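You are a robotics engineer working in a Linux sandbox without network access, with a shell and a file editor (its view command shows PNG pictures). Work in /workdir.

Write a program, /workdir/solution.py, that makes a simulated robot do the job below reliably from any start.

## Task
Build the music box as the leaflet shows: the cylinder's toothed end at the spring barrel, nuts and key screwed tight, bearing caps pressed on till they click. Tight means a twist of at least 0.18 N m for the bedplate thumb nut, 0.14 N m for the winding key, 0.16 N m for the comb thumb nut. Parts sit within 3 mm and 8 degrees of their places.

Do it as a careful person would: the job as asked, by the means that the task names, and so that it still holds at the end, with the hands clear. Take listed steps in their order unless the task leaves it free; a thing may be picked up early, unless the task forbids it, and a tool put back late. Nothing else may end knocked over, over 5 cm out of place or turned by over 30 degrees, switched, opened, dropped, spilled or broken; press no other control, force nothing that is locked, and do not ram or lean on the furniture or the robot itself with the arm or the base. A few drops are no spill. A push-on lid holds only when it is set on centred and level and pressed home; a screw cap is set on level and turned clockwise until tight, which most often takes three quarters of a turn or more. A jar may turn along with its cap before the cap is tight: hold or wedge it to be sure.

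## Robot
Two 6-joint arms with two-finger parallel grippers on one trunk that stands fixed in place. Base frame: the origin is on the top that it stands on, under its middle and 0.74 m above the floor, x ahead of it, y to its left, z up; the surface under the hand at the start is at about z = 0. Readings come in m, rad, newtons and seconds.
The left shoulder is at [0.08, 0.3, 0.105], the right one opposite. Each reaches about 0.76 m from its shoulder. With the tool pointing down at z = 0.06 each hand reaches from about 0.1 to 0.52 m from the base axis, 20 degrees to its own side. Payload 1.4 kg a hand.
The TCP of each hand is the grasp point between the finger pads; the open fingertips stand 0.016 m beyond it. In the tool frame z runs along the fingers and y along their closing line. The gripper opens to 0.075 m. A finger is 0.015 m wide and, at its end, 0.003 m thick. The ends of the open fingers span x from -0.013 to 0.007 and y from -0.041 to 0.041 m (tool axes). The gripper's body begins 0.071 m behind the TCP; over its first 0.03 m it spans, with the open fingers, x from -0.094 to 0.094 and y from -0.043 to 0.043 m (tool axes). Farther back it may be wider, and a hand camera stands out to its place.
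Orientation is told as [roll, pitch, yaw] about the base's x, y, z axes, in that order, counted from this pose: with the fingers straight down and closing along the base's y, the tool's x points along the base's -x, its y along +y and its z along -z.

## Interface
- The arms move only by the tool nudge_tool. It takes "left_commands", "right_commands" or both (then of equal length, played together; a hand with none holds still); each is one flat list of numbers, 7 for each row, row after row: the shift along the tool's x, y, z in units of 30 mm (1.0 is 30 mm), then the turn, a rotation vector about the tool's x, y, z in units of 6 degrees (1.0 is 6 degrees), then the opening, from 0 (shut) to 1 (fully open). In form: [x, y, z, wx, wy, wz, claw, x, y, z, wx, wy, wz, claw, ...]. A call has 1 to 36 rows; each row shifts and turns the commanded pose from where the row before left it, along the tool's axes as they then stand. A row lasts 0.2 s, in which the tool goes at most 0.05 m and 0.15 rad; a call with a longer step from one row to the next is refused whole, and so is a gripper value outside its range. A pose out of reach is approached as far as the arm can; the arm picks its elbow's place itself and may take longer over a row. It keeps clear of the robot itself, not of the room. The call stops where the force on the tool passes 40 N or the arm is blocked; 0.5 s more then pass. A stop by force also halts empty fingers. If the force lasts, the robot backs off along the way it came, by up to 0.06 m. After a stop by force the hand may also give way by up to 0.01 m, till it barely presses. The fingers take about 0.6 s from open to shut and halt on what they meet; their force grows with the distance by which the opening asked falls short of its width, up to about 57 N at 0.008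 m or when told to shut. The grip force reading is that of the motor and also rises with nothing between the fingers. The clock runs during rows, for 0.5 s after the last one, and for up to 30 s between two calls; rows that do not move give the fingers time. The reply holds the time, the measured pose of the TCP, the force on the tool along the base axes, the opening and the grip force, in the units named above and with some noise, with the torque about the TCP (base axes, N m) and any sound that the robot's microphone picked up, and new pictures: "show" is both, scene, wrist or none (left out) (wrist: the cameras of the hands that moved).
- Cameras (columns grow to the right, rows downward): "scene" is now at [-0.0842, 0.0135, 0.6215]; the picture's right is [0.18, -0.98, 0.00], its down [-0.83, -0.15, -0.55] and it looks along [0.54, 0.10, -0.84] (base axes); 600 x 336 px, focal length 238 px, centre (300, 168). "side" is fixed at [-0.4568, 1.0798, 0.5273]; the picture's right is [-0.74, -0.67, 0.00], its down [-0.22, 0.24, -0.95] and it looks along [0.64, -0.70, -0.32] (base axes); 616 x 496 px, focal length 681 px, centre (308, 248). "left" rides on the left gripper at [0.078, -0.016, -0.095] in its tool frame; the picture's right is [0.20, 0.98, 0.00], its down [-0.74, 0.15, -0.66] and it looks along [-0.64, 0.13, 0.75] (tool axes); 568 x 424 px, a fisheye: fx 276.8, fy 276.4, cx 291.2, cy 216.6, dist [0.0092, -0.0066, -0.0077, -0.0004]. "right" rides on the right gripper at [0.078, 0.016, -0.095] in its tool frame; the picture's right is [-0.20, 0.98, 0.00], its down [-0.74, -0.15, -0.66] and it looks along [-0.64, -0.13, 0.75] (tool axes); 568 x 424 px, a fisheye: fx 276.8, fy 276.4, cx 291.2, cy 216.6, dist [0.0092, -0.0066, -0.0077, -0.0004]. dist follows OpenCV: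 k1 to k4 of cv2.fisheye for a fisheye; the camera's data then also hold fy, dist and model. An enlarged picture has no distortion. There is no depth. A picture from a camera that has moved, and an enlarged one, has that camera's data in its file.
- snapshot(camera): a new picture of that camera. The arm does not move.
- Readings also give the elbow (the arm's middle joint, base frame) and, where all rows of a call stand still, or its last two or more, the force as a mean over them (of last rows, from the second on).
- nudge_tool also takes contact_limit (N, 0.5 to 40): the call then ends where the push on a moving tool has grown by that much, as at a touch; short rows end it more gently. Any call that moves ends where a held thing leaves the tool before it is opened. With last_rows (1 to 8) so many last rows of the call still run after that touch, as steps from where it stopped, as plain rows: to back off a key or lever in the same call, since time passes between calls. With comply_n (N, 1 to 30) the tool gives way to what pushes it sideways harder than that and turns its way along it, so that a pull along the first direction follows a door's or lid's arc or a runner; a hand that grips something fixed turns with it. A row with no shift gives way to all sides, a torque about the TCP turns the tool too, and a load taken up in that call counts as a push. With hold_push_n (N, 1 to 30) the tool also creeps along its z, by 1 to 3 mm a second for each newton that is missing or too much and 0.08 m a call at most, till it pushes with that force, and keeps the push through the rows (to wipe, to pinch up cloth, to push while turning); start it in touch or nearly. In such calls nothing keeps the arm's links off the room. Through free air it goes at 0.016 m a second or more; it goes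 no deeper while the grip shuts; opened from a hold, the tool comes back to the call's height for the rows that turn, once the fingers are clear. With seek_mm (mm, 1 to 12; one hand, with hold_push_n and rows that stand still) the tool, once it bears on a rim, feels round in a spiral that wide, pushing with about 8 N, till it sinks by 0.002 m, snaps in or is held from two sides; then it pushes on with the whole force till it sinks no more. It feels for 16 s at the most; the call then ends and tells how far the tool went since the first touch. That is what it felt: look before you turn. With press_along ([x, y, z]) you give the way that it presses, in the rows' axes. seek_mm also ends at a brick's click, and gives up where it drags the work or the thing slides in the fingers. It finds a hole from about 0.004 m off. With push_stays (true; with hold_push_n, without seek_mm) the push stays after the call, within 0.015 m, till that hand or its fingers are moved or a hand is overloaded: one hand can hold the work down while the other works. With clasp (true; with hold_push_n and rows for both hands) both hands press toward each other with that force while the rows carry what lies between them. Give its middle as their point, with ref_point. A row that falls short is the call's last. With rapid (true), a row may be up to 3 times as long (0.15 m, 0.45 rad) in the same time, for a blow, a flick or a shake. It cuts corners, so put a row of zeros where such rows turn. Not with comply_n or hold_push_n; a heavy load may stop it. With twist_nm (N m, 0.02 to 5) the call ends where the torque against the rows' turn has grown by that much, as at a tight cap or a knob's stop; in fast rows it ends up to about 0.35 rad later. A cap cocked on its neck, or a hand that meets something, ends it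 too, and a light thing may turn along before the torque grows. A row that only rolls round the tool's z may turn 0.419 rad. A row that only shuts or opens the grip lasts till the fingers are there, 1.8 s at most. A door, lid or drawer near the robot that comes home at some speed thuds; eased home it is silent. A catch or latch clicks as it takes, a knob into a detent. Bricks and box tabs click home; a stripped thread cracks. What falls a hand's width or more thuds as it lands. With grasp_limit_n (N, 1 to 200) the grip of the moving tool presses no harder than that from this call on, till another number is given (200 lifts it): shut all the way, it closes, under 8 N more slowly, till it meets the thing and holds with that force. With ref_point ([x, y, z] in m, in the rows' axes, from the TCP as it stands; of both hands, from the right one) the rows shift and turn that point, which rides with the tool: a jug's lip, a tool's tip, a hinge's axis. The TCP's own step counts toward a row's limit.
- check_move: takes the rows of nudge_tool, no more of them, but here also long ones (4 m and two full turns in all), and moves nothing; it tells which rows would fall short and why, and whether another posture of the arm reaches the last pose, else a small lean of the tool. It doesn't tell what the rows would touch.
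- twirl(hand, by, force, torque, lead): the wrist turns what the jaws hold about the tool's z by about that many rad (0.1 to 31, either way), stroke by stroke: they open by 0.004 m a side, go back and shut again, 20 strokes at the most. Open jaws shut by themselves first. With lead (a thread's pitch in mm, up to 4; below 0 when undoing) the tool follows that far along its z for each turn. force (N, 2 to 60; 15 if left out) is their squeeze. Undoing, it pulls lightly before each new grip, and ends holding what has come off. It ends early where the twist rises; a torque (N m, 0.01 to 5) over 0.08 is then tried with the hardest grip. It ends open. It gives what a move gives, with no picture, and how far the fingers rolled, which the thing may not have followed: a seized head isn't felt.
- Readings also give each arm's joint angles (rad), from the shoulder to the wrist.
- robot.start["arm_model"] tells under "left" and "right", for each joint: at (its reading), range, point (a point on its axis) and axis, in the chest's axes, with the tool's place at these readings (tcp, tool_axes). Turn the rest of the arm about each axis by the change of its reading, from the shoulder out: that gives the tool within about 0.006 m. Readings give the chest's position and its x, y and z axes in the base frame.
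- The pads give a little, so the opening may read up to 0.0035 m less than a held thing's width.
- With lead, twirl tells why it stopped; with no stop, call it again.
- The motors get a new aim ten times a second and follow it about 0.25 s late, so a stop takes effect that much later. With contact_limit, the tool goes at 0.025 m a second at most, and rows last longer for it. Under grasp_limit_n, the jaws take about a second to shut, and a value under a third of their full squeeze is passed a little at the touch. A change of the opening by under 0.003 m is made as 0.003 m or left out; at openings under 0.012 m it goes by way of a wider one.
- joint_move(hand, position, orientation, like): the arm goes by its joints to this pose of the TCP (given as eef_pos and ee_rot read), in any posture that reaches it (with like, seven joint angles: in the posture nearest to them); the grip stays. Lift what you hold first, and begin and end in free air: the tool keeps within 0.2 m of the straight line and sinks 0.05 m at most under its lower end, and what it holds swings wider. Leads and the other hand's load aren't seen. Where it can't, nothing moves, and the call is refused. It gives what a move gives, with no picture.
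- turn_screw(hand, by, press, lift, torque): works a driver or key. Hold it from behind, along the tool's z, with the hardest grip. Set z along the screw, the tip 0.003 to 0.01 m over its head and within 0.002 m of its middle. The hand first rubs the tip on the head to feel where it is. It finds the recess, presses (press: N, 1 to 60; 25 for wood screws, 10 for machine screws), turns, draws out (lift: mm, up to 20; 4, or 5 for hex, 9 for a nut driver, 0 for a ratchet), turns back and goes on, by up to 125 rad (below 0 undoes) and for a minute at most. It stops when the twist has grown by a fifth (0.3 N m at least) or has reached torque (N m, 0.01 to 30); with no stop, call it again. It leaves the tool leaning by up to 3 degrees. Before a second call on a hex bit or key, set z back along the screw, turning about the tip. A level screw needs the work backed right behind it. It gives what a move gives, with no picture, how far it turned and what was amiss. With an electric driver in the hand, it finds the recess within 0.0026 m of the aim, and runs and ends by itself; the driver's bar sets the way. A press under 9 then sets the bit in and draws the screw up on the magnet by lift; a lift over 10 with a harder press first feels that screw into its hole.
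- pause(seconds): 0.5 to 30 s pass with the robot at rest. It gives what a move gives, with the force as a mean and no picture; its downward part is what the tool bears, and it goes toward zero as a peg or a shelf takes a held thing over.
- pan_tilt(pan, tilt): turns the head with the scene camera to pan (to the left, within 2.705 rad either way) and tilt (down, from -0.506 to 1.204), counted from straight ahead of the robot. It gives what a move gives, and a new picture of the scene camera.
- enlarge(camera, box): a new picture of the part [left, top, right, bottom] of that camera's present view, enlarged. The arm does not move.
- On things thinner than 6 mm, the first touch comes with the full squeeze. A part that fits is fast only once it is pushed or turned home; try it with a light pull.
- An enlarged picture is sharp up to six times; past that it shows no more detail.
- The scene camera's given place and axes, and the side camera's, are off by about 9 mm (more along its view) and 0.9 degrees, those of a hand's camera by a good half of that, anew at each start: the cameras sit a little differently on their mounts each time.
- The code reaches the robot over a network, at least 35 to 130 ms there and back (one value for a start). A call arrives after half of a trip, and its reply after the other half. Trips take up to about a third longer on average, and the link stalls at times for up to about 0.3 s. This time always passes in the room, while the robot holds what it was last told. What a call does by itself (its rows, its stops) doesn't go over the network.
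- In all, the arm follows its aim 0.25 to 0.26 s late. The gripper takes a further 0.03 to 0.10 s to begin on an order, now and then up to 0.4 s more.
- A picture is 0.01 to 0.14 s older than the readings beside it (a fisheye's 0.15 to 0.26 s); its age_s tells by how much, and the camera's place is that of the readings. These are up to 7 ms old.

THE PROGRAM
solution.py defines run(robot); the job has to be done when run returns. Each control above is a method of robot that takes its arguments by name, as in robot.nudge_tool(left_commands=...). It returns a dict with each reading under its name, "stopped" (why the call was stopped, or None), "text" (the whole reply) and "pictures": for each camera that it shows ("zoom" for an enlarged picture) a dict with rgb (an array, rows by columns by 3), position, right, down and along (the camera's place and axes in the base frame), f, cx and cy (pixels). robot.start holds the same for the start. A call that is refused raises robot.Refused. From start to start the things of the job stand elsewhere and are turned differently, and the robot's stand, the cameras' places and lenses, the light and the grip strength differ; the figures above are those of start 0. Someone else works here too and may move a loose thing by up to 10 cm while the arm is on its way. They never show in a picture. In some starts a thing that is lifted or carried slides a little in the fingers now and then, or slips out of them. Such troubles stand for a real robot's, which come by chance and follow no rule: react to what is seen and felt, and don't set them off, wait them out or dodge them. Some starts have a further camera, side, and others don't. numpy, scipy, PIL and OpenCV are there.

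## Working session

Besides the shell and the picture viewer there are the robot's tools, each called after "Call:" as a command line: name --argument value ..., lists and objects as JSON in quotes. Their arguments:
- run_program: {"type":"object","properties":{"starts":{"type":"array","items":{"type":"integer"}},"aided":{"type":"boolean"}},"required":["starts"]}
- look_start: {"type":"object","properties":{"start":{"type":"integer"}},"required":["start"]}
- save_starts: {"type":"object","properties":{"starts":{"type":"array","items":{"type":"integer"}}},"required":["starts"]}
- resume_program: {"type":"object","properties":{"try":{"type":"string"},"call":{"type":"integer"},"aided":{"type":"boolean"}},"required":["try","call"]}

Start 0 reads:
clock: 0.0
left_eef_pos: [0.3946, 0.2932, 0.1163]
left_ee_rot: [-0.013, 0.021, 0.004]
left_wrist_force: [0.4, -0.2, -0.1]
left_torque: [0.01, -0.01, -0.02]
left_grip_width: 0.075
left_finger_force: 0.0
left_joint angles: [0.012, 0.435, 0.0, 1.332, 1.396, 1.557, 0.016]
left_elbow: [0.1909, 0.2981, 0.3441]
right_eef_pos: [0.3985, -0.2931, 0.1213]
right_ee_rot: [0.016, 0.017, -0.011]
right_wrist_force: [-0.6, 0.7, -0.9]
right_torque: [0.01, -0.02, -0.02]
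right_grip_width: 0.075
right_finger_force: 0.1
right_joint angles: [0.01, 0.45, 0.0, 1.29, 1.419, 1.555, 0.019]
right_elbow: [0.195, -0.2988, 0.343]
chest position: [-0.0001, -0.0, 0.105]
chest axes: [[1.0, 0.0, 0.0], [0.0, 1.0, 0.0], [0.0, 0.0, 1.0]]
head pan, tilt: [0.176, 0.995]
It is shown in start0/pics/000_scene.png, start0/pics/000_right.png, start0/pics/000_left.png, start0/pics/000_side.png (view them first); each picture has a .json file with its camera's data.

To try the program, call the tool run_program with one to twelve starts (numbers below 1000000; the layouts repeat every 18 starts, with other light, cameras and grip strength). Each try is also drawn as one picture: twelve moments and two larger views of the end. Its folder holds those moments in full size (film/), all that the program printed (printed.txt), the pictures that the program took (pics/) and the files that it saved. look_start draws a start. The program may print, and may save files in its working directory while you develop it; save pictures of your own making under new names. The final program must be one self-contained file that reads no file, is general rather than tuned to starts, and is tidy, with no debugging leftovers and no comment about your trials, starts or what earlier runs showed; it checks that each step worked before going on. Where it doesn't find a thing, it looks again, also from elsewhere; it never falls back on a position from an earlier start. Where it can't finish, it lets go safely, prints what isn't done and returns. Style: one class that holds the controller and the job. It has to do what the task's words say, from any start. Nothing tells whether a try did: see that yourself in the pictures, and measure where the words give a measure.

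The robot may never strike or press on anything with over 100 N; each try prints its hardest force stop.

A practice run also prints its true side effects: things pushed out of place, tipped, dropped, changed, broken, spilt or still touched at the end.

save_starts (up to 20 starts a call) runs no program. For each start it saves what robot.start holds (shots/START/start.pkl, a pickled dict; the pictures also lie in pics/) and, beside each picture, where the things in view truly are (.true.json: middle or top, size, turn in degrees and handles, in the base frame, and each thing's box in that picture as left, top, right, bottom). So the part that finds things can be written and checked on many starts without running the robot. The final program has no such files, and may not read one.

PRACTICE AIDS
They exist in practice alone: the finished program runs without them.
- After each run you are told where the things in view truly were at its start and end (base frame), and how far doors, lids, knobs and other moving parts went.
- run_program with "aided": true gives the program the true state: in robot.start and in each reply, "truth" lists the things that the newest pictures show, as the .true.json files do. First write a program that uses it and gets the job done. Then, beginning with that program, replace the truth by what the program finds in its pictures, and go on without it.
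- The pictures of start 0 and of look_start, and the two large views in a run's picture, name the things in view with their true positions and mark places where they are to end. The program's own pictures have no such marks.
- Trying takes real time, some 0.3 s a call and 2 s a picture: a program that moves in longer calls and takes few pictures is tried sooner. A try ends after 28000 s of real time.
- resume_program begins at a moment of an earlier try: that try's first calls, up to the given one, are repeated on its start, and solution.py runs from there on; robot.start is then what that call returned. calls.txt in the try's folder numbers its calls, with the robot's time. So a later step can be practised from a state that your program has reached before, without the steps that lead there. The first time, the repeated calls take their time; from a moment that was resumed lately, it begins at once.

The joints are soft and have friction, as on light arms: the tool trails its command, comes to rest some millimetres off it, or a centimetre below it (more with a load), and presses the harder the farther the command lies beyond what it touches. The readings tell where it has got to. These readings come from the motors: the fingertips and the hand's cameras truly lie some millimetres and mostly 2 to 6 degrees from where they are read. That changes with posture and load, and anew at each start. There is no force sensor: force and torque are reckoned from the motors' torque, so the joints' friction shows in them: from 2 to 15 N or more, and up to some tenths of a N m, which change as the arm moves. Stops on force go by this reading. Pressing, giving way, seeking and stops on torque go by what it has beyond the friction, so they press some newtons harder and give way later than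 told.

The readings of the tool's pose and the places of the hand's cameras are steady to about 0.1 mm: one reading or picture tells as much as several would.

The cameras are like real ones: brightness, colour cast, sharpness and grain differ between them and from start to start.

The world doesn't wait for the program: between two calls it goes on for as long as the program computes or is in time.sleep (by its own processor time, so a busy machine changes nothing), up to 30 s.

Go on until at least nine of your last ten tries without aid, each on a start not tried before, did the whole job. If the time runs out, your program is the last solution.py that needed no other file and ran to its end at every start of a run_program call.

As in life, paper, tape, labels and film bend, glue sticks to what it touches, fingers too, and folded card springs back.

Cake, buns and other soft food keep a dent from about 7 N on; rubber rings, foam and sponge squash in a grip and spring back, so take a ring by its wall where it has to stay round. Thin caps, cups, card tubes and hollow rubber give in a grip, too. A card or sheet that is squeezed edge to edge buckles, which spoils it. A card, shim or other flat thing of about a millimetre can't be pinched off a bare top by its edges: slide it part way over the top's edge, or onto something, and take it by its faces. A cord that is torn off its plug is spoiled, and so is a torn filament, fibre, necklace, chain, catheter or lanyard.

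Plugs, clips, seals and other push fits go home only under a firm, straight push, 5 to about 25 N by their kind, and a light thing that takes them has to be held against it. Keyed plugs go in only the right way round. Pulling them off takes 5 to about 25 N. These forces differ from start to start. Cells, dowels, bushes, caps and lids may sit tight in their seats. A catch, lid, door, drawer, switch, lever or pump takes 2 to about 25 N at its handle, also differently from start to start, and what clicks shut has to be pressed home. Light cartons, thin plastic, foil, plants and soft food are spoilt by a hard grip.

```bash
cd /workdir; ls -laR . | head -50; nproc; free -g; python3 -c "import cv2, scipy, numpy; print(cv2.__version__, scipy.__version__, numpy.__version__)"; python3 --version
```

```text
.:
total 16
drwxr-xr-x  4 agent agent 4096 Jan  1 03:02 .
drwxr-xr-x 22 root  root  4096 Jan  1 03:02 ..
drwxr-xr-x  2 agent agent 4096 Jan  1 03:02 pics
drwxr-xr-x  3 agent agent 4096 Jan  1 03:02 start0

./pics:
total 8
drwxr-xr-x 2 agent agent 4096 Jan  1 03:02 .
drwxr-xr-x 4 agent agent 4096 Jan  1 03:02 ..

./start0:
total 12
drwxr-xr-x 3 agent agent 4096 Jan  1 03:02 .
drwxr-xr-x 4 agent agent 4096 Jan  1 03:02 ..
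drwxr-xr-x 2 agent agent 4096 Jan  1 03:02 pics

./start0/pics:
total 1512
drwxr-xr-x 2 agent agent   4096 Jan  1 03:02 .
drwxr-xr-x 3 agent agent   4096 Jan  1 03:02 ..
-rw-r--r-- 1 agent agent    275 Jan  1  1970 000_left.json
-rw-r--r-- 1 agent agent 382777 Jan  1  1970 000_left.png
-rw-r--r-- 1 agent agent    276 Jan  1  1970 000_right.json
-rw-r--r-- 1 agent agent 348658 Jan  1  1970 000_right.png
-rw-r--r-- 1 agent agent    199 Jan  1  1970 000_scene.json
-rw-r--r-- 1 agent agent 313638 Jan  1  1970 000_scene.png
-rw-r--r-- 1 agent agent    199 Jan  1  1970 000_side.json
-rw-r--r-- 1 agent agent 470624 Jan  1  1970 000_side.png
2
               total        used        free      shared  buff/cache   available
Mem:               3           0           3           0           0           3
Swap:              0           0           0
4.12.0 1.16.1 2.3.5
Python 3.13.15
```

View /workdir/start0/pics/000_scene.png

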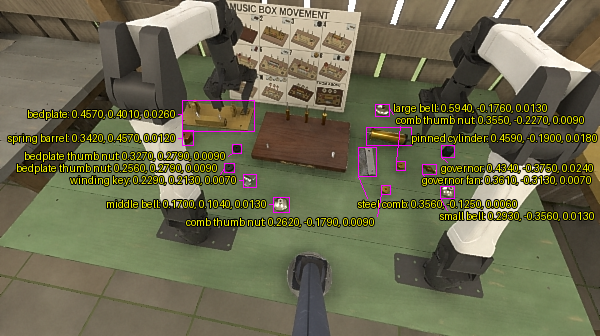

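View /workdir/start0/pics/000_right.png

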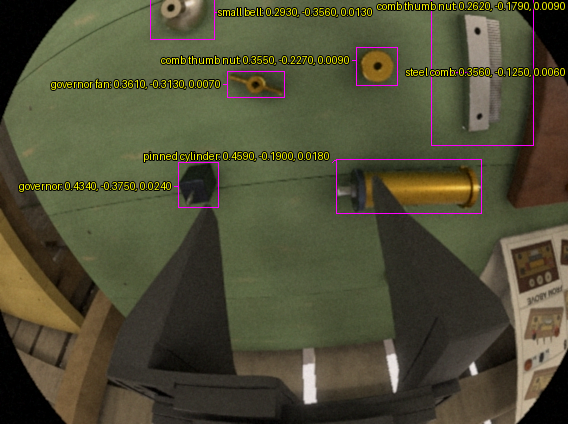

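View /workdir/start0/pics/000_left.png

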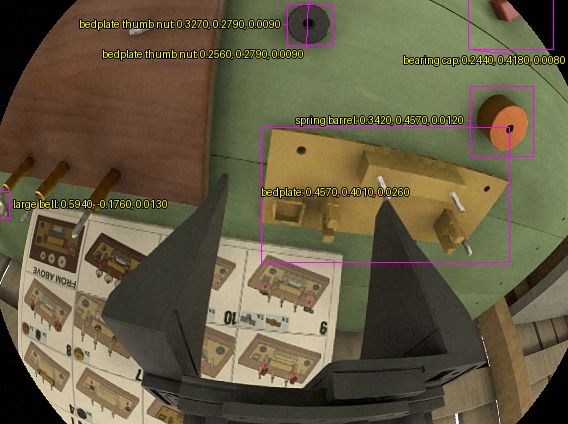

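View /workdir/start0/pics/000_side.png

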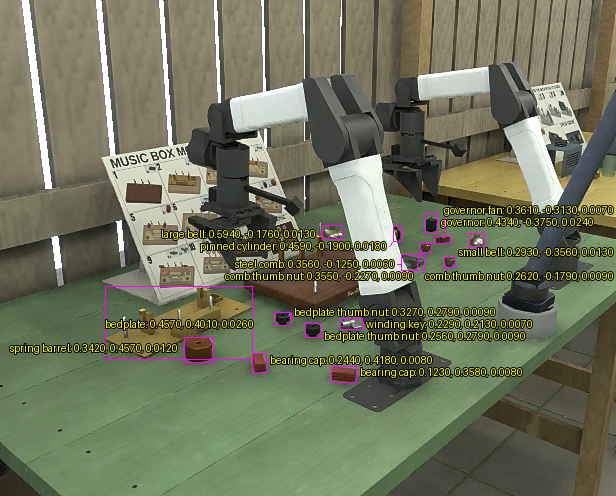

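Call:
save_starts --starts '[0,1,2,3,4,5,6,7,8,9,10,11,12,13,14,15,16,17]'

```text
shots/0: start.pkl, pics/000_scene.true.json, pics/000_right.true.json, pics/000_left.true.json, pics/000_side.true.json
shots/1: start.pkl, pics/000_scene.true.json, pics/000_right.true.json, pics/000_left.true.json, pics/000_side.true.json
shots/2: start.pkl, pics/000_scene.true.json, pics/000_right.true.json, pics/000_left.true.json, pics/000_side.true.json
shots/3: start.pkl, pics/000_scene.true.json, pics/000_right.true.json, pics/000_left.true.json, pics/000_side.true.json
shots/4: start.pkl, pics/000_scene.true.json, pics/000_right.true.json, pics/000_left.true.json, pics/000_side.true.json
shots/5: start.pkl, pics/000_scene.true.json, pics/000_right.true.json, pics/000_left.true.json, pics/000_side.true.json
shots/6: start.pkl, pics/000_scene.true.json, pics/000_right.true.json, pics/000_left.true.json, pics/000_side.true.json
shots/7: start.pkl, pics/000_scene.true.json, pics/000_right.true.json, pics/000_left.true.json, pics/000_side.true.json
shots/8: start.pkl, pics/000_scene.true.json, pics/000_right.true.json, pics/000_left.true.json, pics/000_side.true.json
shots/9: start.pkl, pics/000_scene.true.json, pics/000_right.true.json, pics/000_left.true.json, pics/000_side.true.json
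shots/10: start.pkl, pics/000_scene.true.json, pics/000_right.true.json, pics/000_left.true.json, pics/000_side.true.json
shots/11: start.pkl, pics/000_scene.true.json, pics/000_right.true.json, pics/000_left.true.json, pics/000_side.true.json
shots/12: start.pkl, pics/000_scene.true.json, pics/000_right.true.json, pics/000_left.true.json, pics/000_side.true.json
shots/13: start.pkl, pics/000_scene.true.json, pics/000_right.true.json, pics/000_left.true.json, pics/000_side.true.json
shots/14: start.pkl, pics/000_scene.true.json, pics/000_right.true.json, pics/000_left.true.json, pics/000_side.true.json
shots/15: start.pkl, pics/000_scene.true.json, pics/000_right.true.json, pics/000_left.true.json, pics/000_side.true.json
shots/16: start.pkl, pics/000_scene.true.json, pics/000_right.true.json, pics/000_left.true.json, pics/000_side.true.json
shots/17: start.pkl, pics/000_scene.true.json, pics/000_right.true.json, pics/000_left.true.json, pics/000_side.true.json
```

```bash
cd /workdir; cat start0/pics/*.json; ls -R shots | head -40
```

```text
{"position": [0.3192, 0.2783, 0.2126], "right": [-0.2075, 0.9782, -0.0086], "down": [0.7513, 0.165, 0.639], "along": [0.6265, 0.1262, -0.7691], "f": 276.8, "cx": 291.2, "cy": 216.6, "fy": 276.4, "dist": [0.0092, -0.0066, -0.0077, -0.0004], "model": "fisheye", "age_s": 0.218}{"position": [0.3224, -0.2787, 0.218], "right": [0.2131, 0.977, 0.0114], "down": [0.7482, -0.1707, 0.6411], "along": [0.6283, -0.1281, -0.7673], "f": 276.8, "cx": 291.2, "cy": 216.6, "fy": 276.4, "dist": [0.0092, -0.0066, -0.0077, -0.0004], "model": "fisheye", "age_s": 0.226}{"position": [-0.0842, 0.0135, 0.6215], "right": [0.1756, -0.9845, 0.0], "down": [-0.8253, -0.1472, -0.5452], "along": [0.5368, 0.0957, -0.8383], "f": 237.9, "cx": 300.0, "cy": 168.0, "age_s":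 0.021}{"position": [-0.4568, 1.0798, 0.5273], "right": [-0.7418, -0.6706, 0.0], "down": [-0.2158, 0.2387, -0.9468], "along": [0.635, -0.7023, -0.3218], "f": 681.4, "cx": 308.0, "cy": 248.0, "age_s": 0.027}shots:
0
1
10
11
12
13
14
15
16
17
2
3
4
5
6
7
8
9

shots/0:
pics
start.pkl

shots/0/pics:
000_left.json
000_left.png
000_left.true.json
000_right.json
000_right.png
000_right.true.json
000_scene.json
000_scene.png
000_scene.true.json
000_side.json
000_side.png
000_side.true.json

shots/1:
pics
```

```bash
cd /workdir; for c in scene side left right; do echo == $c; cat shots/0/pics/000_$c.true.json; echo; done; python3 -c "
import pickle
d=pickle.load(open('shots/0/start.pkl','rb'))
for k,v in d.items():
    if k=='pictures':
        for c,p in v.items(): print(c,{a:(b if a!='rgb' else b.shape) for a,b in p.items()})
    else: print(k,v)
"
```

```text
== scene
{"time_s": 0.0, "things": [{"name": "bedplate", "centre": [0.457, 0.401, 0.026], "size": [0.252, 0.106, 0.052], "yaw": -86.0, "tilt": 0, "foot_top_z": [0.0, 0.052], "box": [182, 100, 254, 131]}, {"name": "spring barrel", "centre": [0.342, 0.457, 0.012], "size": [0.044, 0.044, 0.024], "yaw": 11.0, "tilt": 0, "foot_top_z": [0.0, 0.024], "box": [182, 130, 193, 145]}, {"name": "pinned cylinder", "centre": [0.459, -0.19, 0.018], "size": [0.141, 0.037, 0.037], "yaw": -93.0, "tilt": 0, "foot_top_z": [0.0, 0.037], "box": [366, 127, 411, 145]}, {"name": "steel comb", "centre": [0.356, -0.125, 0.006], "size": [0.1, 0.044, 0.012], "yaw": 7.0, "tilt": 0, "foot_top_z": [0.0, 0.012], "box": [358, 147, 376, 176]}, {"name": "governor", "centre": [0.434, -0.375, 0.024], "size": [0.022, 0.022, 0.047], "yaw": -89.0, "tilt": 0, "foot_top_z": [0.0, 0.047], "box": [441, 145, 454, 157]}, {"name": "governor fan", "centre": [0.361, -0.313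, 0.007], "size": [0.04, 0.013, 0.014], "yaw": 63.0, "tilt": 0, "foot_top_z": [0.0, 0.014], "box": [422, 164, 436, 174]}, {"name": "large bell", "centre": [0.594, -0.176, 0.013], "size": [0.05, 0.05, 0.026], "yaw": 179.0, "tilt": 0, "foot_top_z": [0.0, 0.026], "box": [375, 104, 389, 116]}, {"name": "middle bell", "centre": [0.17, 0.104, 0.013], "size": [0.043, 0.043, 0.026], "yaw": -142.0, "tilt": 0, "foot_top_z": [0.0, 0.026], "box": [273, 197, 289, 212]}, {"name": "small bell", "centre": [0.293, -0.356, 0.013], "size": [0.036, 0.036, 0.026], "yaw": -140.0, "tilt": 0, "foot_top_z": [0.0, 0.026], "box": [440, 186, 454, 198]}, {"name": "bedplate thumb nut", "centre": [0.327, 0.279, 0.009], "size": [0.026, 0.026, 0.018], "yaw": 177.0, "tilt": 0, "foot_top_z": [0.0, 0.018], "box": [232, 144, 241, 153]}, {"name": "bedplate thumb nut", "centre": [0.256, 0.279, 0.009], "size": [0.026, 0.026, 0.018], "yaw": -54.0, "tilt": 0, "foot_top_z": [0.0, 0.018], "box": [224, 163, 234, 172]}, {"name": "winding key", "centre": [0.229, 0.213, 0.007], "size": [0.042, 0.014, 0.028], "yaw": -20.0, "tilt": 90, "foot_top_z": [0.0, 0.014], "box": [243, 174, 256, 187]}, {"name": "bearing cap", "centre": [0.244, 0.418, 0.008], "size": [0.017, 0.035, 0.015], "yaw": -125.0, "tilt": 0, "foot_top_z": [0.0, 0.015]}, {"name": "bearing cap", "centre": [0.123, 0.358, 0.008], "size": [0.017, 0.035, 0.015], "yaw": 119.0, "tilt": 0, "foot_top_z": [0.0, 0.015]}, {"name": "comb thumb nut", "centre": [0.262, -0.179, 0.009], "size": [0.023, 0.023, 0.018], "yaw": -93.0, "tilt": 0, "foot_top_z": [0.0, 0.018], "box": [381, 185, 390, 194]}, {"name": "comb thumb nut", "centre": [0.355, -0.227, 0.009], "size": [0.023, 0.023, 0.018], "yaw": -150.0, "tilt": 0, "foot_top_z": [0.0, 0.018], "box": [396, 161, 405, 170]}]}
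== side
{"time_s": 0.0, "things": [{"name": "bedplate", "centre": [0.457, 0.401, 0.026], "size": [0.252, 0.106, 0.052], "yaw": -86.0, "tilt": 0, "foot_top_z": [0.0, 0.052], "box": [105, 286, 252, 359]}, {"name": "spring barrel", "centre": [0.342, 0.457, 0.012], "size": [0.044, 0.044, 0.024], "yaw": 11.0, "tilt": 0, "foot_top_z": [0.0, 0.024], "box": [184, 337, 213, 362]}, {"name": "pinned cylinder", "centre": [0.459, -0.19, 0.018], "size": [0.141, 0.037, 0.037], "yaw": -93.0, "tilt": 0, "foot_top_z": [0.0, 0.037], "box": [393, 226, 401, 241]}, {"name": "steel comb", "centre": [0.356, -0.125, 0.006], "size": [0.1, 0.044, 0.012], "yaw": 7.0, "tilt": 0, "foot_top_z": [0.0, 0.012], "box": [401, 254, 424, 270]}, {"name": "governor", "centre": [0.434, -0.375, 0.024], "size": [0.022, 0.022, 0.047], "yaw": -89.0, "tilt": 0, "foot_top_z": [0.0, 0.047], "box": [425, 213, 437, 232]}, {"name": "governor fan", "centre": [0.361, -0.313, 0.007], "size": [0.04, 0.013, 0.014], "yaw": 63.0, "tilt": 0, "foot_top_z": [0.0, 0.014], "box": [435, 236, 450, 243]}, {"name": "large bell", "centre": [0.594, -0.176, 0.013], "size": [0.05, 0.05, 0.026], "yaw": 179.0, "tilt": 0, "foot_top_z": [0.0, 0.026], "box": [322, 225, 342, 239]}, {"name": "middle bell", "centre": [0.17, 0.104, 0.013], "size": [0.043, 0.043, 0.026], "yaw": -142.0, "tilt": 0, "foot_top_z": [0.0, 0.026]}, {"name": "small bell", "centre": [0.293, -0.356, 0.013], "size": [0.036, 0.036, 0.026], "yaw": -140.0, "tilt": 0, "foot_top_z": [0.0, 0.026], "box": [469, 233, 484, 246]}, {"name": "bedplate thumb nut", "centre": [0.327, 0.279, 0.009], "size": [0.026, 0.026, 0.018], "yaw": 177.0, "tilt": 0, "foot_top_z": [0.0, 0.018], "box": [275, 312, 290, 325]}, {"name": "bedplate thumb nut", "centre": [0.256, 0.279, 0.009], "size": [0.026, 0.026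, 0.018], "yaw": -54.0, "tilt": 0, "foot_top_z": [0.0, 0.018], "box": [305, 323, 320, 337]}, {"name": "winding key", "centre": [0.229, 0.213, 0.007], "size": [0.042, 0.014, 0.028], "yaw": -20.0, "tilt": 90, "foot_top_z": [0.0, 0.014], "box": [340, 318, 362, 329]}, {"name": "bearing cap", "centre": [0.244, 0.418, 0.008], "size": [0.017, 0.035, 0.015], "yaw": -125.0, "tilt": 0, "foot_top_z": [0.0, 0.015], "box": [252, 353, 266, 373]}, {"name": "bearing cap", "centre": [0.123, 0.358, 0.008], "size": [0.017, 0.035, 0.015], "yaw": 119.0, "tilt": 0, "foot_top_z": [0.0, 0.015], "box": [331, 366, 356, 382]}, {"name": "comb thumb nut", "centre": [0.262, -0.179, 0.009], "size": [0.023, 0.023, 0.018], "yaw": -93.0, "tilt": 0, "foot_top_z": [0.0, 0.018], "box": [444, 257, 455, 267]}, {"name": "comb thumb nut", "centre": [0.355, -0.227, 0.009], "size": [0.023, 0.023, 0.018], "yaw": -150.0, "tilt": 0, "foot_top_z": [0.0, 0.018], "box": [420, 243, 431, 252]}]}
== left
{"time_s": 0.0, "things": [{"name": "bedplate", "centre": [0.457, 0.401, 0.026], "size": [0.252, 0.106, 0.052], "yaw": -86.0, "tilt": 0, "foot_top_z": [0.0, 0.052], "box": [261, 127, 509, 262]}, {"name": "spring barrel", "centre": [0.342, 0.457, 0.012], "size": [0.044, 0.044, 0.024], "yaw": 11.0, "tilt": 0, "foot_top_z": [0.0, 0.024], "box": [470, 86, 533, 156]}, {"name": "pinned cylinder", "centre": [0.459, -0.19, 0.018], "size": [0.141, 0.037, 0.037], "yaw": -93.0, "tilt": 0, "foot_top_z": [0.0, 0.037]}, {"name": "steel comb", "centre": [0.356, -0.125, 0.006], "size": [0.1, 0.044, 0.012], "yaw": 7.0, "tilt": 0, "foot_top_z": [0.0, 0.012]}, {"name": "governor", "centre": [0.434, -0.375, 0.024], "size": [0.022, 0.022, 0.047], "yaw": -89.0, "tilt": 0, "foot_top_z": [0.0, 0.047]}, {"name": "governor fan", "centre": [0.361,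 -0.313, 0.007], "size": [0.04, 0.013, 0.014], "yaw": 63.0, "tilt": 0, "foot_top_z": [0.0, 0.014]}, {"name": "large bell", "centre": [0.594, -0.176, 0.013], "size": [0.05, 0.05, 0.026], "yaw": 179.0, "tilt": 0, "foot_top_z": [0.0, 0.026], "box": [-10, 191, 9, 218]}, {"name": "middle bell", "centre": [0.17, 0.104, 0.013], "size": [0.043, 0.043, 0.026], "yaw": -142.0, "tilt": 0, "foot_top_z": [0.0, 0.026]}, {"name": "small bell", "centre": [0.293, -0.356, 0.013], "size": [0.036, 0.036, 0.026], "yaw": -140.0, "tilt": 0, "foot_top_z": [0.0, 0.026]}, {"name": "bedplate thumb nut", "centre": [0.327, 0.279, 0.009], "size": [0.026, 0.026, 0.018], "yaw": 177.0, "tilt": 0, "foot_top_z": [0.0, 0.018], "box": [287, 4, 332, 45]}, {"name": "bedplate thumb nut", "centre": [0.256, 0.279, 0.009], "size": [0.026, 0.026, 0.018], "yaw": -54.0, "tilt": 0, "foot_top_z": [0.0, 0.018], "box": [310, -91, 368, -49]}, {"name": "winding key", "centre": [0.229, 0.213, 0.007], "size": [0.042, 0.014, 0.028], "yaw": -20.0, "tilt": 90, "foot_top_z": [0.0, 0.014]}, {"name": "bearing cap", "centre": [0.244, 0.418, 0.008], "size": [0.017, 0.035, 0.015], "yaw": -125.0, "tilt": 0, "foot_top_z": [0.0, 0.015], "box": [468, -37, 553, 49]}, {"name": "bearing cap", "centre": [0.123, 0.358, 0.008], "size": [0.017, 0.035, 0.015], "yaw": 119.0, "tilt": 0, "foot_top_z": [0.0, 0.015]}, {"name": "comb thumb nut", "centre": [0.262, -0.179, 0.009], "size": [0.023, 0.023, 0.018], "yaw": -93.0, "tilt": 0, "foot_top_z": [0.0, 0.018]}, {"name": "comb thumb nut", "centre": [0.355, -0.227, 0.009], "size": [0.023, 0.023, 0.018], "yaw": -150.0, "tilt": 0, "foot_top_z": [0.0, 0.018]}]}
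== right
{"time_s": 0.0, "things": [{"name": "bedplate", "centre": [0.457, 0.401, 0.026], "size": [0.252, 0.106, 0.052], "yaw": -86.0, "tilt": 0, "foot_top_z": [0.0, 0.052]}, {"name": "spring barrel", "centre": [0.342, 0.457, 0.012], "size": [0.044, 0.044, 0.024], "yaw": 11.0, "tilt": 0, "foot_top_z": [0.0, 0.024]}, {"name": "pinned cylinder", "centre": [0.459, -0.19, 0.018], "size": [0.141, 0.037, 0.037], "yaw": -93.0, "tilt": 0, "foot_top_z": [0.0, 0.037], "box": [336, 159, 481, 213]}, {"name": "steel comb", "centre": [0.356, -0.125, 0.006], "size": [0.1, 0.044, 0.012], "yaw": 7.0, "tilt": 0, "foot_top_z": [0.0, 0.012], "box": [431, -4, 533, 145]}, {"name": "governor", "centre": [0.434, -0.375, 0.024], "size": [0.022, 0.022, 0.047], "yaw": -89.0, "tilt": 0, "foot_top_z": [0.0, 0.047], "box": [178, 162, 218, 207]}, {"name": "governor fan", "centre": [0.361, -0.313, 0.007], "size": [0.04, 0.013, 0.014], "yaw": 63.0, "tilt": 0, "foot_top_z": [0.0, 0.014], "box": [227, 71, 284, 97]}, {"name": "large bell", "centre": [0.594, -0.176, 0.013], "size": [0.05, 0.05, 0.026], "yaw": 179.0, "tilt": 0, "foot_top_z": [0.0, 0.026]}, {"name": "middle bell", "centre": [0.17, 0.104, 0.013], "size": [0.043, 0.043, 0.026], "yaw": -142.0, "tilt": 0, "foot_top_z": [0.0, 0.026]}, {"name": "small bell", "centre": [0.293, -0.356, 0.013], "size": [0.036, 0.036, 0.026], "yaw": -140.0, "tilt": 0, "foot_top_z": [0.0, 0.026], "box": [150, -19, 214, 39]}, {"name": "bedplate thumb nut", "centre": [0.327, 0.279, 0.009], "size": [0.026, 0.026, 0.018], "yaw": 177.0, "tilt": 0, "foot_top_z": [0.0, 0.018]}, {"name": "bedplate thumb nut", "centre": [0.256, 0.279, 0.009], "size": [0.026, 0.026, 0.018], "yaw": -54.0, "tilt": 0, "foot_top_z": [0.0, 0.018]}, {"name": "winding key", "centre": [0.229, 0.213, 0.007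], "size": [0.042, 0.014, 0.028], "yaw": -20.0, "tilt": 90, "foot_top_z": [0.0, 0.014]}, {"name": "bearing cap", "centre": [0.244, 0.418, 0.008], "size": [0.017, 0.035, 0.015], "yaw": -125.0, "tilt": 0, "foot_top_z": [0.0, 0.015]}, {"name": "bearing cap", "centre": [0.123, 0.358, 0.008], "size": [0.017, 0.035, 0.015], "yaw": 119.0, "tilt": 0, "foot_top_z": [0.0, 0.015]}, {"name": "comb thumb nut", "centre": [0.262, -0.179, 0.009], "size": [0.023, 0.023, 0.018], "yaw": -93.0, "tilt": 0, "foot_top_z": [0.0, 0.018], "box": [401, -69, 462, -21]}, {"name": "comb thumb nut", "centre": [0.355, -0.227, 0.009], "size": [0.023, 0.023, 0.018], "yaw": -150.0, "tilt": 0, "foot_top_z": [0.0, 0.018], "box": [356, 47, 397, 85]}]}
stopped None
text clock: 0.0
left_eef_pos: [0.3946, 0.2932, 0.1163]
left_ee_rot: [-0.013, 0.021, 0.004]
left_wrist_force: [0.4, -0.2, -0.1]
left_torque: [0.01, -0.01, -0.02]
left_grip_width: 0.075
left_finger_force: 0.0
left_joint angles: [0.012, 0.435, 0.0, 1.332, 1.396, 1.557, 0.016]
left_elbow: [0.1909, 0.2981, 0.3441]
right_eef_pos: [0.3985, -0.2931, 0.1213]
right_ee_rot: [0.016, 0.017, -0.011]
right_wrist_force: [-0.6, 0.7, -0.9]
right_torque: [0.01, -0.02, -0.02]
right_grip_width: 0.075
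right_finger_force: 0.1
right_joint angles: [0.01, 0.45, 0.0, 1.29, 1.419, 1.555, 0.019]
right_elbow: [0.195, -0.2988, 0.343]
chest position: [-0.0001, -0.0, 0.105]
chest axes: [[1.0, 0.0, 0.0], [0.0, 1.0, 0.0], [0.0, 0.0, 1.0]]
head pan, tilt: [0.176, 0.995]
clock 0.0
left_eef_pos [0.3946, 0.2932, 0.1163]
left_ee_rot [-0.013, 0.021, 0.004]
left_wrist_force [0.4, -0.2, -0.1]
left_torque [0.01, -0.01, -0.02]
left_grip_width 0.075
left_finger_force 0.0
left_joint angles [0.012, 0.435, 0.0, 1.332, 1.396, 1.557, 0.016]
left_elbow [0.1909, 0.2981, 0.3441]
right_eef_pos [0.3985, -0.2931, 0.1213]
right_ee_rot [0.016, 0.017, -0.011]
right_wrist_force [-0.6, 0.7, -0.9]
right_torque [0.01, -0.02, -0.02]
right_grip_width 0.075
right_finger_force 0.1
right_joint angles [0.01, 0.45, 0.0, 1.29, 1.419, 1.555, 0.019]
right_elbow [0.195, -0.2988, 0.343]
chest position [-0.0001, -0.0, 0.105]
chest axes [[1.0, 0.0, 0.0], [0.0, 1.0, 0.0], [0.0, 0.0, 1.0]]
head pan, tilt [0.176, 0.995]
scene {'position': array([-0.0842,  0.0135,  0.6215]), 'right': array([ 0.1756, -0.9845,  0.    ]), 'down': array([-0.8253, -0.1472, -0.5452]), 'along': array([ 0.5368,  0.0957, -0.8383]), 'f': 237.9, 'cx': 300.0, 'cy': 168.0, 'age_s': 0.021, 'rgb': (336, 600, 3)}
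right {'position': array([ 0.3224, -0.2787,  0.218 ]), 'right': array([0.2131, 0.977 , 0.0114]), 'down': array([ 0.7482, -0.1707,  0.6411]), 'along': array([ 0.6283, -0.1281, -0.7673]), 'f': 276.8, 'cx': 291.2, 'cy': 216.6, 'fy': 276.4, 'dist': array([ 0.0092, -0.0066, -0.0077, -0.0004]), 'model': 'fisheye', 'age_s': 0.226, 'rgb': (424, 568, 3)}
left {'position': array([0.3192, 0.2783, 0.2126]), 'right': array([-0.2075,  0.9782, -0.0086]), 'down': array([0.7513, 0.165 , 0.639 ]), 'along': array([ 0.6265,  0.1262, -0.7691]), 'f': 276.8, 'cx': 291.2, 'cy': 216.6, 'fy': 276.4, 'dist': array([ 0.0092, -0.0066, -0.0077, -0.0004]), 'model': 'fisheye', 'age_s': 0.218, 'rgb': (424, 568, 3)}
side {'position': array([-0.4568,  1.0798,  0.5273]), 'right': array([-0.7418, -0.6706,  0.    ]), 'down': array([-0.2158,  0.2387, -0.9468]), 'along': array([ 0.635 , -0.7023, -0.3218]), 'f': 681.4, 'cx': 308.0, 'cy': 248.0, 'age_s': 0.027, 'rgb': (496, 616, 3)}
arm_model {'left': {'at': [0.01152, 0.43511, 0.0, 1.33081, 1.39574, 1.55771, 0.01588], 'range': [[-2.58309, 3.01942], [-1.53589, 2.05949], [0.0, 0.0], [0.03491, 3.05433], [-1.53589, 1.53589], [0.03491, 3.10669], [-2.05949, 2.05949]], 'point': [[0.06, 0.3, -0.0409], [0.08, 0.2997, 0.0], [0.08, 0.2997, 0.0], [0.1913, 0.2985, 0.2394], [0.4432, 0.2955, 0.2508], [0.4812, 0.2951, 0.176], [0.441, 0.2951, 0.1415]], 'axis': [[0.0, 0.0, -1.0], [0.0116, 0.9999, 0.0], [0.0, 0.0, 0.0], [0.0116, 0.9999, 0.0], [0.0116, 0.9999, 0.0], [0.9997, -0.0116, -0.0201], [0.0203, 0.0129, 0.9997]], 'slides': [False, False, False, False, False, False, False], 'tcp': [0.3944, 0.2932, 0.0114], 'tool_axes': [[-0.9998, -0.0043, 0.0204], [-0.0045, 0.9999, -0.0128], [-0.0203, -0.0129, -0.9997]]}, 'right': {'at': [0.00977, 0.45012, 0.0, 1.28927, 1.4186, 1.55474, 0.0199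], 'range': [[-2.58309, 3.01942], [-1.53589, 2.05949], [0.0, 0.0], [0.03491, 3.05433], [-1.53589, 1.53589], [0.03491, 3.10669], [-2.05949, 2.05949]], 'point': [[0.06, -0.3, -0.0409], [0.08, -0.2998, 0.0], [0.08, -0.2998, 0.0], [0.1949, -0.2987, 0.2377], [0.4465, -0.2962, 0.2557], [0.4847, -0.2958, 0.1811], [0.4446, -0.2957, 0.1465]], 'axis': [[0.0, 0.0, 1.0], [-0.0098, 1.0, 0.0], [0.0, 0.0, 0.0], [-0.0098, 1.0, 0.0], [-0.0098, 1.0, 0.0], [-0.9998, -0.0098, 0.0165], [-0.0167, 0.0159, -0.9997]], 'slides': [False, False, False, False, False, False, False], 'tcp': [0.3985, -0.2931, 0.0162], 'tool_axes': [[-0.9998, 0.0101, 0.0168], [0.0103, 0.9998, 0.0158], [-0.0167, 0.0159, -0.9997]]}}
```

```bash
cd /workdir; mkdir -p dev; cat > dev/mont.py <<'E'
import sys, cv2, numpy as np
def montage(ims, cols, labels=None):
    h=max(i.shape[0] for i in ims); w=max(i.shape[1] for i in ims)
    rows=(len(ims)+cols-1)//cols
    M=np.zeros((rows*h,cols*w,3),np.uint8)
    for k,i in enumerate(ims):
        r,c=divmod(k,cols); M[r*h:r*h+i.shape[0],c*w:c*w+i.shape[1]]=i
        if labels: cv2.putText(M,str(labels[k]),(c*w+4,r*h+16),0,0.5,(0,255,255),1)
    return M
if __name__=='__main__':
    out=sys.argv[1]; cols=int(sys.argv[2]); sc=float(sys.argv[3])
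    fs=sys.argv[4:]
    ims=[cv2.resize(cv2.imread(f),None,fx=sc,fy=sc,interpolation=cv2.INTER_AREA if sc<1 else cv2.INTER_CUBIC) for f in fs]
    cv2.imwrite(out,montage(ims,cols,['/'.join(f.split('/')[-3:]).replace('/pics','') for f in fs]))
E
python3 dev/mont.py dev/m1.png 3 1 shots/{0,1,2,3,4,5,6,7,8}/pics/000_scene.png
python3 dev/mont.py dev/m2.png 3 1 shots/{9,10,11,12,13,14,15,16,17}/pics/000_scene.png
cat > solution.py <<'E'
def run(robot):
    r = robot.pan_tilt(pan=0.05, tilt=0.7)
    print(r['text'])
    r = robot.enlarge(camera='scene', box=[200,50,400,200])
    print({k:v for k,v in r['pictures']['zoom'].items() if k!='rgb'}, r['pictures']['zoom']['rgb'].shape)
    for x in (210,270,330):
        for y in (70,110,150):
            r = robot.enlarge(camera='scene', box=[x,y,x+70,y+50])
    print(r['text'])
E
```

```text
(no output)
```

Call:
run_program --starts '[0]' --aided true

```text
start 0: the program ran to its end; ended at 2 s after 11 calls; force stops 0; side effects: none; picture: runs/002_start0/film.png
truly, at the start (base frame, m): bedplate middle [0.457, 0.401, 0.026], turned -86.0 degrees; spring barrel middle [0.342, 0.457, 0.012], turned 11.0 degrees; pinned cylinder middle [0.459, -0.19, 0.018], turned -93.0 degrees; steel comb middle [0.356, -0.125, 0.006], turned 7.0 degrees; governor middle [0.434, -0.375, 0.024], turned -89.0 degrees; governor fan middle [0.361, -0.313, 0.007], turned 63.0 degrees; large bell middle [0.594, -0.176, 0.013], turned 179.0 degrees; middle bell middle [0.17, 0.104, 0.013], turned -142.0 degrees; small bell middle [0.293, -0.356, 0.013], turned -140.0 degrees; bedplate thumb nut middle [0.327, 0.279, 0.009], turned 177.0 degrees; bedplate thumb nut middle [0.256, 0.279, 0.009], turned -54.0 degrees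; winding key middle [0.229, 0.213, 0.007], turned -20.0 degrees; bearing cap middle [0.244, 0.418, 0.008], turned -125.0 degrees; bearing cap middle [0.123, 0.358, 0.008], turned 119.0 degrees; comb thumb nut middle [0.262, -0.179, 0.009], turned -93.0 degrees; comb thumb nut middle [0.355, -0.227, 0.009], turned -150.0 degrees
truly, at the end (base frame, m): bedplate middle [0.457, 0.401, 0.026], turned -86.0 degrees; spring barrel middle [0.342, 0.457, 0.012], turned 11.0 degrees; pinned cylinder middle [0.459, -0.19, 0.018], turned -93.0 degrees; steel comb middle [0.356, -0.125, 0.006], turned 7.0 degrees; governor middle [0.434, -0.375, 0.024], turned -89.0 degrees; governor fan middle [0.361, -0.313, 0.007], turned 63.0 degrees; large bell middle [0.594, -0.176, 0.013], turned 179.0 degrees; middle bell middle [0.17, 0.104, 0.013], turned -142.0 degrees; small bell middle [0.293, -0.356, 0.013], turned -140.0 degrees; bedplate thumb nut middle [0.327, 0.279, 0.009], turned 177.0 degrees; bedplate thumb nut middle [0.256, 0.279, 0.009], turned -54.0 degrees; winding key middle [0.229, 0.213, 0.007], turned -20.0 degrees; bearing cap middle [0.244, 0.418, 0.008], turned -125.0 degrees; bearing cap middle [0.123, 0.358, 0.008], turned 119.0 degrees; comb thumb nut middle [0.262, -0.179, 0.009], turned -93.0 degrees; comb thumb nut middle [0.355, -0.227, 0.009], turned -150.0 degrees
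clock: 1.3
left_eef_pos: [0.3946, 0.293, 0.1163]
left_ee_rot: [-0.014, 0.021, 0.003]
left_wrist_force: [-1.0, 0.0, 1.2]
left_torque: [-0.02, -0.02, 0.0]
left_grip_width: 0.075
left_finger_force: 0.1
left_joint angles: [0.012, 0.435, 0.0, 1.332, 1.396, 1.557, 0.016]
left_elbow: [0.1909, 0.2981, 0.3441]
right_eef_pos: [0.3986, -0.2928, 0.1213]
right_ee_rot: [0.016, 0.015, -0.009]
right_wrist_force: [0.1, -0.4, -0.7]
right_torque: [-0.02, 0.02, 0.01]
right_grip_width: 0.075
right_finger_force: 0.1
right_joint angles: [0.01, 0.45, 0.0, 1.29, 1.419, 1.555, 0.021]
right_elbow: [0.195, -0.2988, 0.343]
chest position: [-0.0001, -0.0, 0.105]
chest axes: [[1.0, 0.0, 0.0], [0.0, 1.0, 0.0], [0.0, 0.0, 1.0]]
head pan, tilt: [0.051, 0.7]
{'position': array([-0.0654,  0.0047,  0.647 ]), 'right': array([ 0.0499, -0.9988,  0.    ]), 'down': array([-0.6432, -0.0322, -0.765 ]), 'along': array([ 0.764 ,  0.0382, -0.6441]), 'f': 532.8, 'cx': 300.0, 'cy': 264.3, 'age_s': 0.033} (336, 600, 3)
6.72 times; it has an f, cx and cy of its own
```

View /workdir/dev/m1.png

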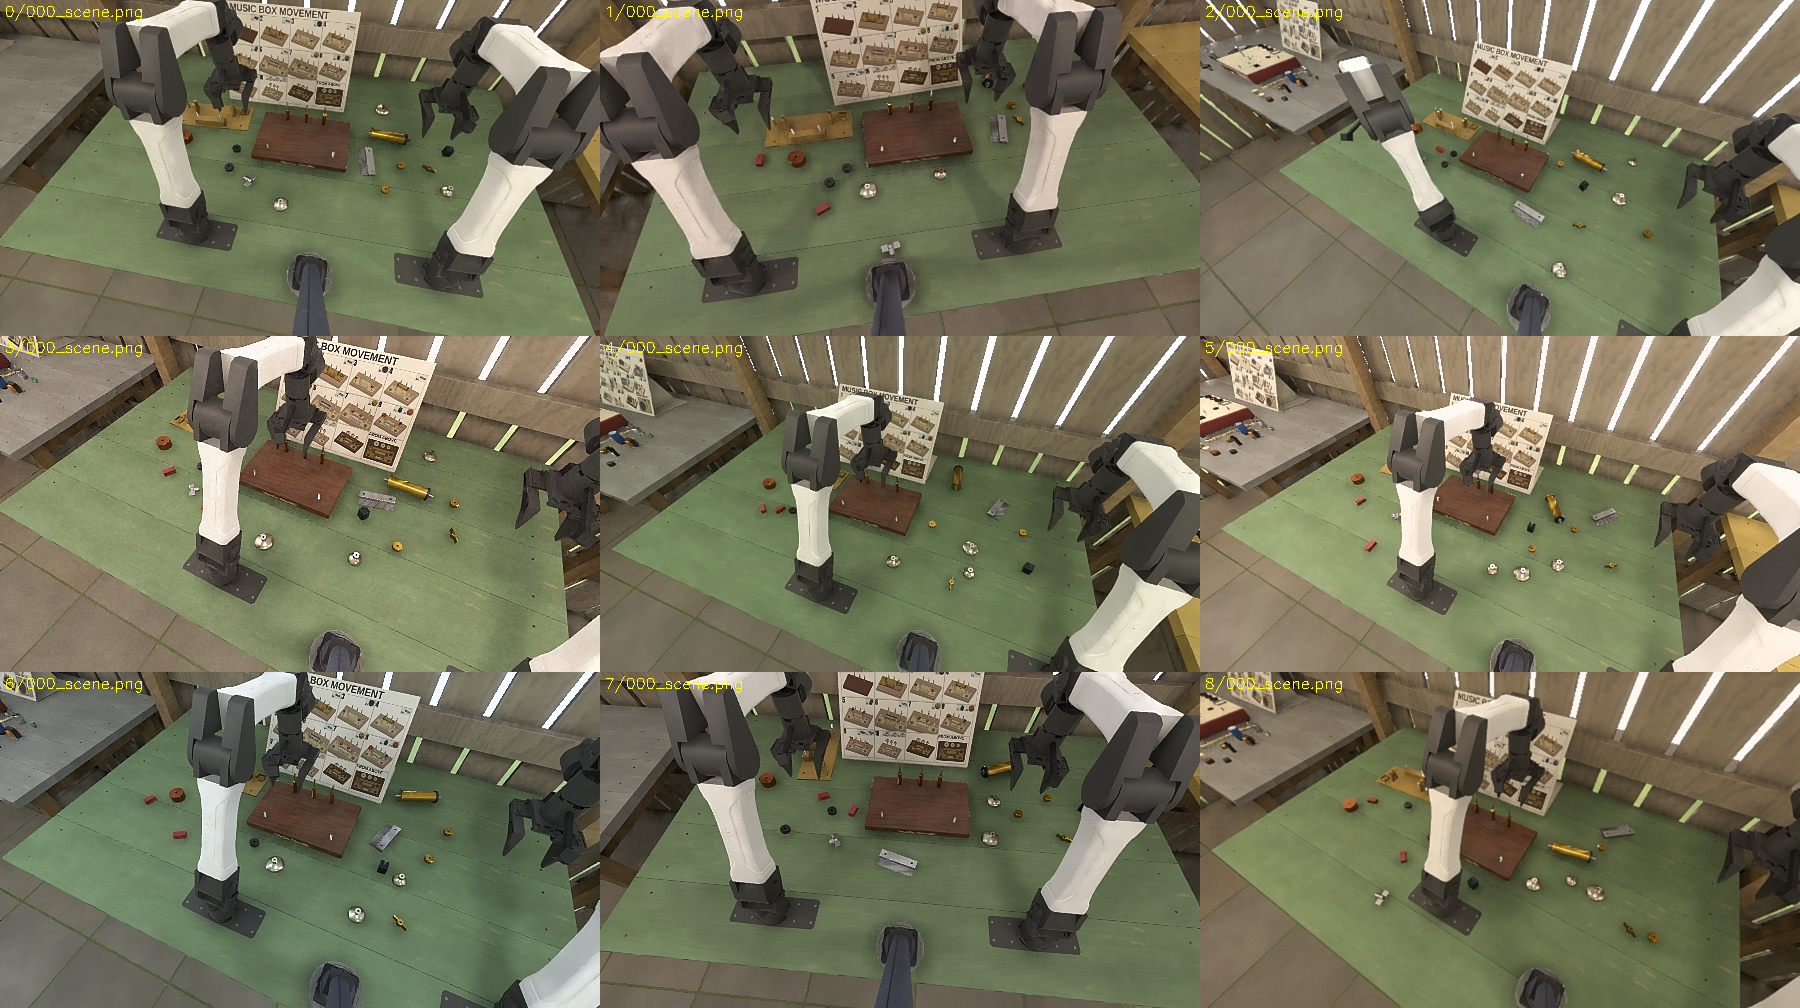

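```bash
cd /workdir; ls -R runs/002_start0 | head -60; cat runs/002_start0/calls.txt
```

```text
runs/002_start0:
calls.txt
film
film.png
pics
printed.txt
solution.py

runs/002_start0/film:
00_0s.png
01_0s.png
02_0s.png
03_1s.png
04_1s.png
05_1s.png
06_1s.png
07_1s.png
08_1s.png
09_2s.png
10_2s.png
11_2s.png

runs/002_start0/pics:
000_left.json
000_left.png
000_right.json
000_right.png
000_scene.json
000_scene.png
000_side.json
000_side.png
001_scene.json
001_scene.png
002_zoom.json
002_zoom.png
003_zoom.json
003_zoom.png
004_zoom.json
004_zoom.png
005_zoom.json
005_zoom.png
006_zoom.json
006_zoom.png
007_zoom.json
007_zoom.png
008_zoom.json
008_zoom.png
009_zoom.json
009_zoom.png
010_zoom.json
010_zoom.png
011_zoom.json
011_zoom.png
1 1.3 s pan_tilt
2 1.4 s enlarge
3 1.5 s enlarge
4 1.6 s enlarge
5 1.7 s enlarge
6 1.8 s enlarge
7 1.9 s enlarge
8 2.0 s enlarge
9 2.0 s enlarge
10 2.1 s enlarge
11 2.2 s enlarge
```

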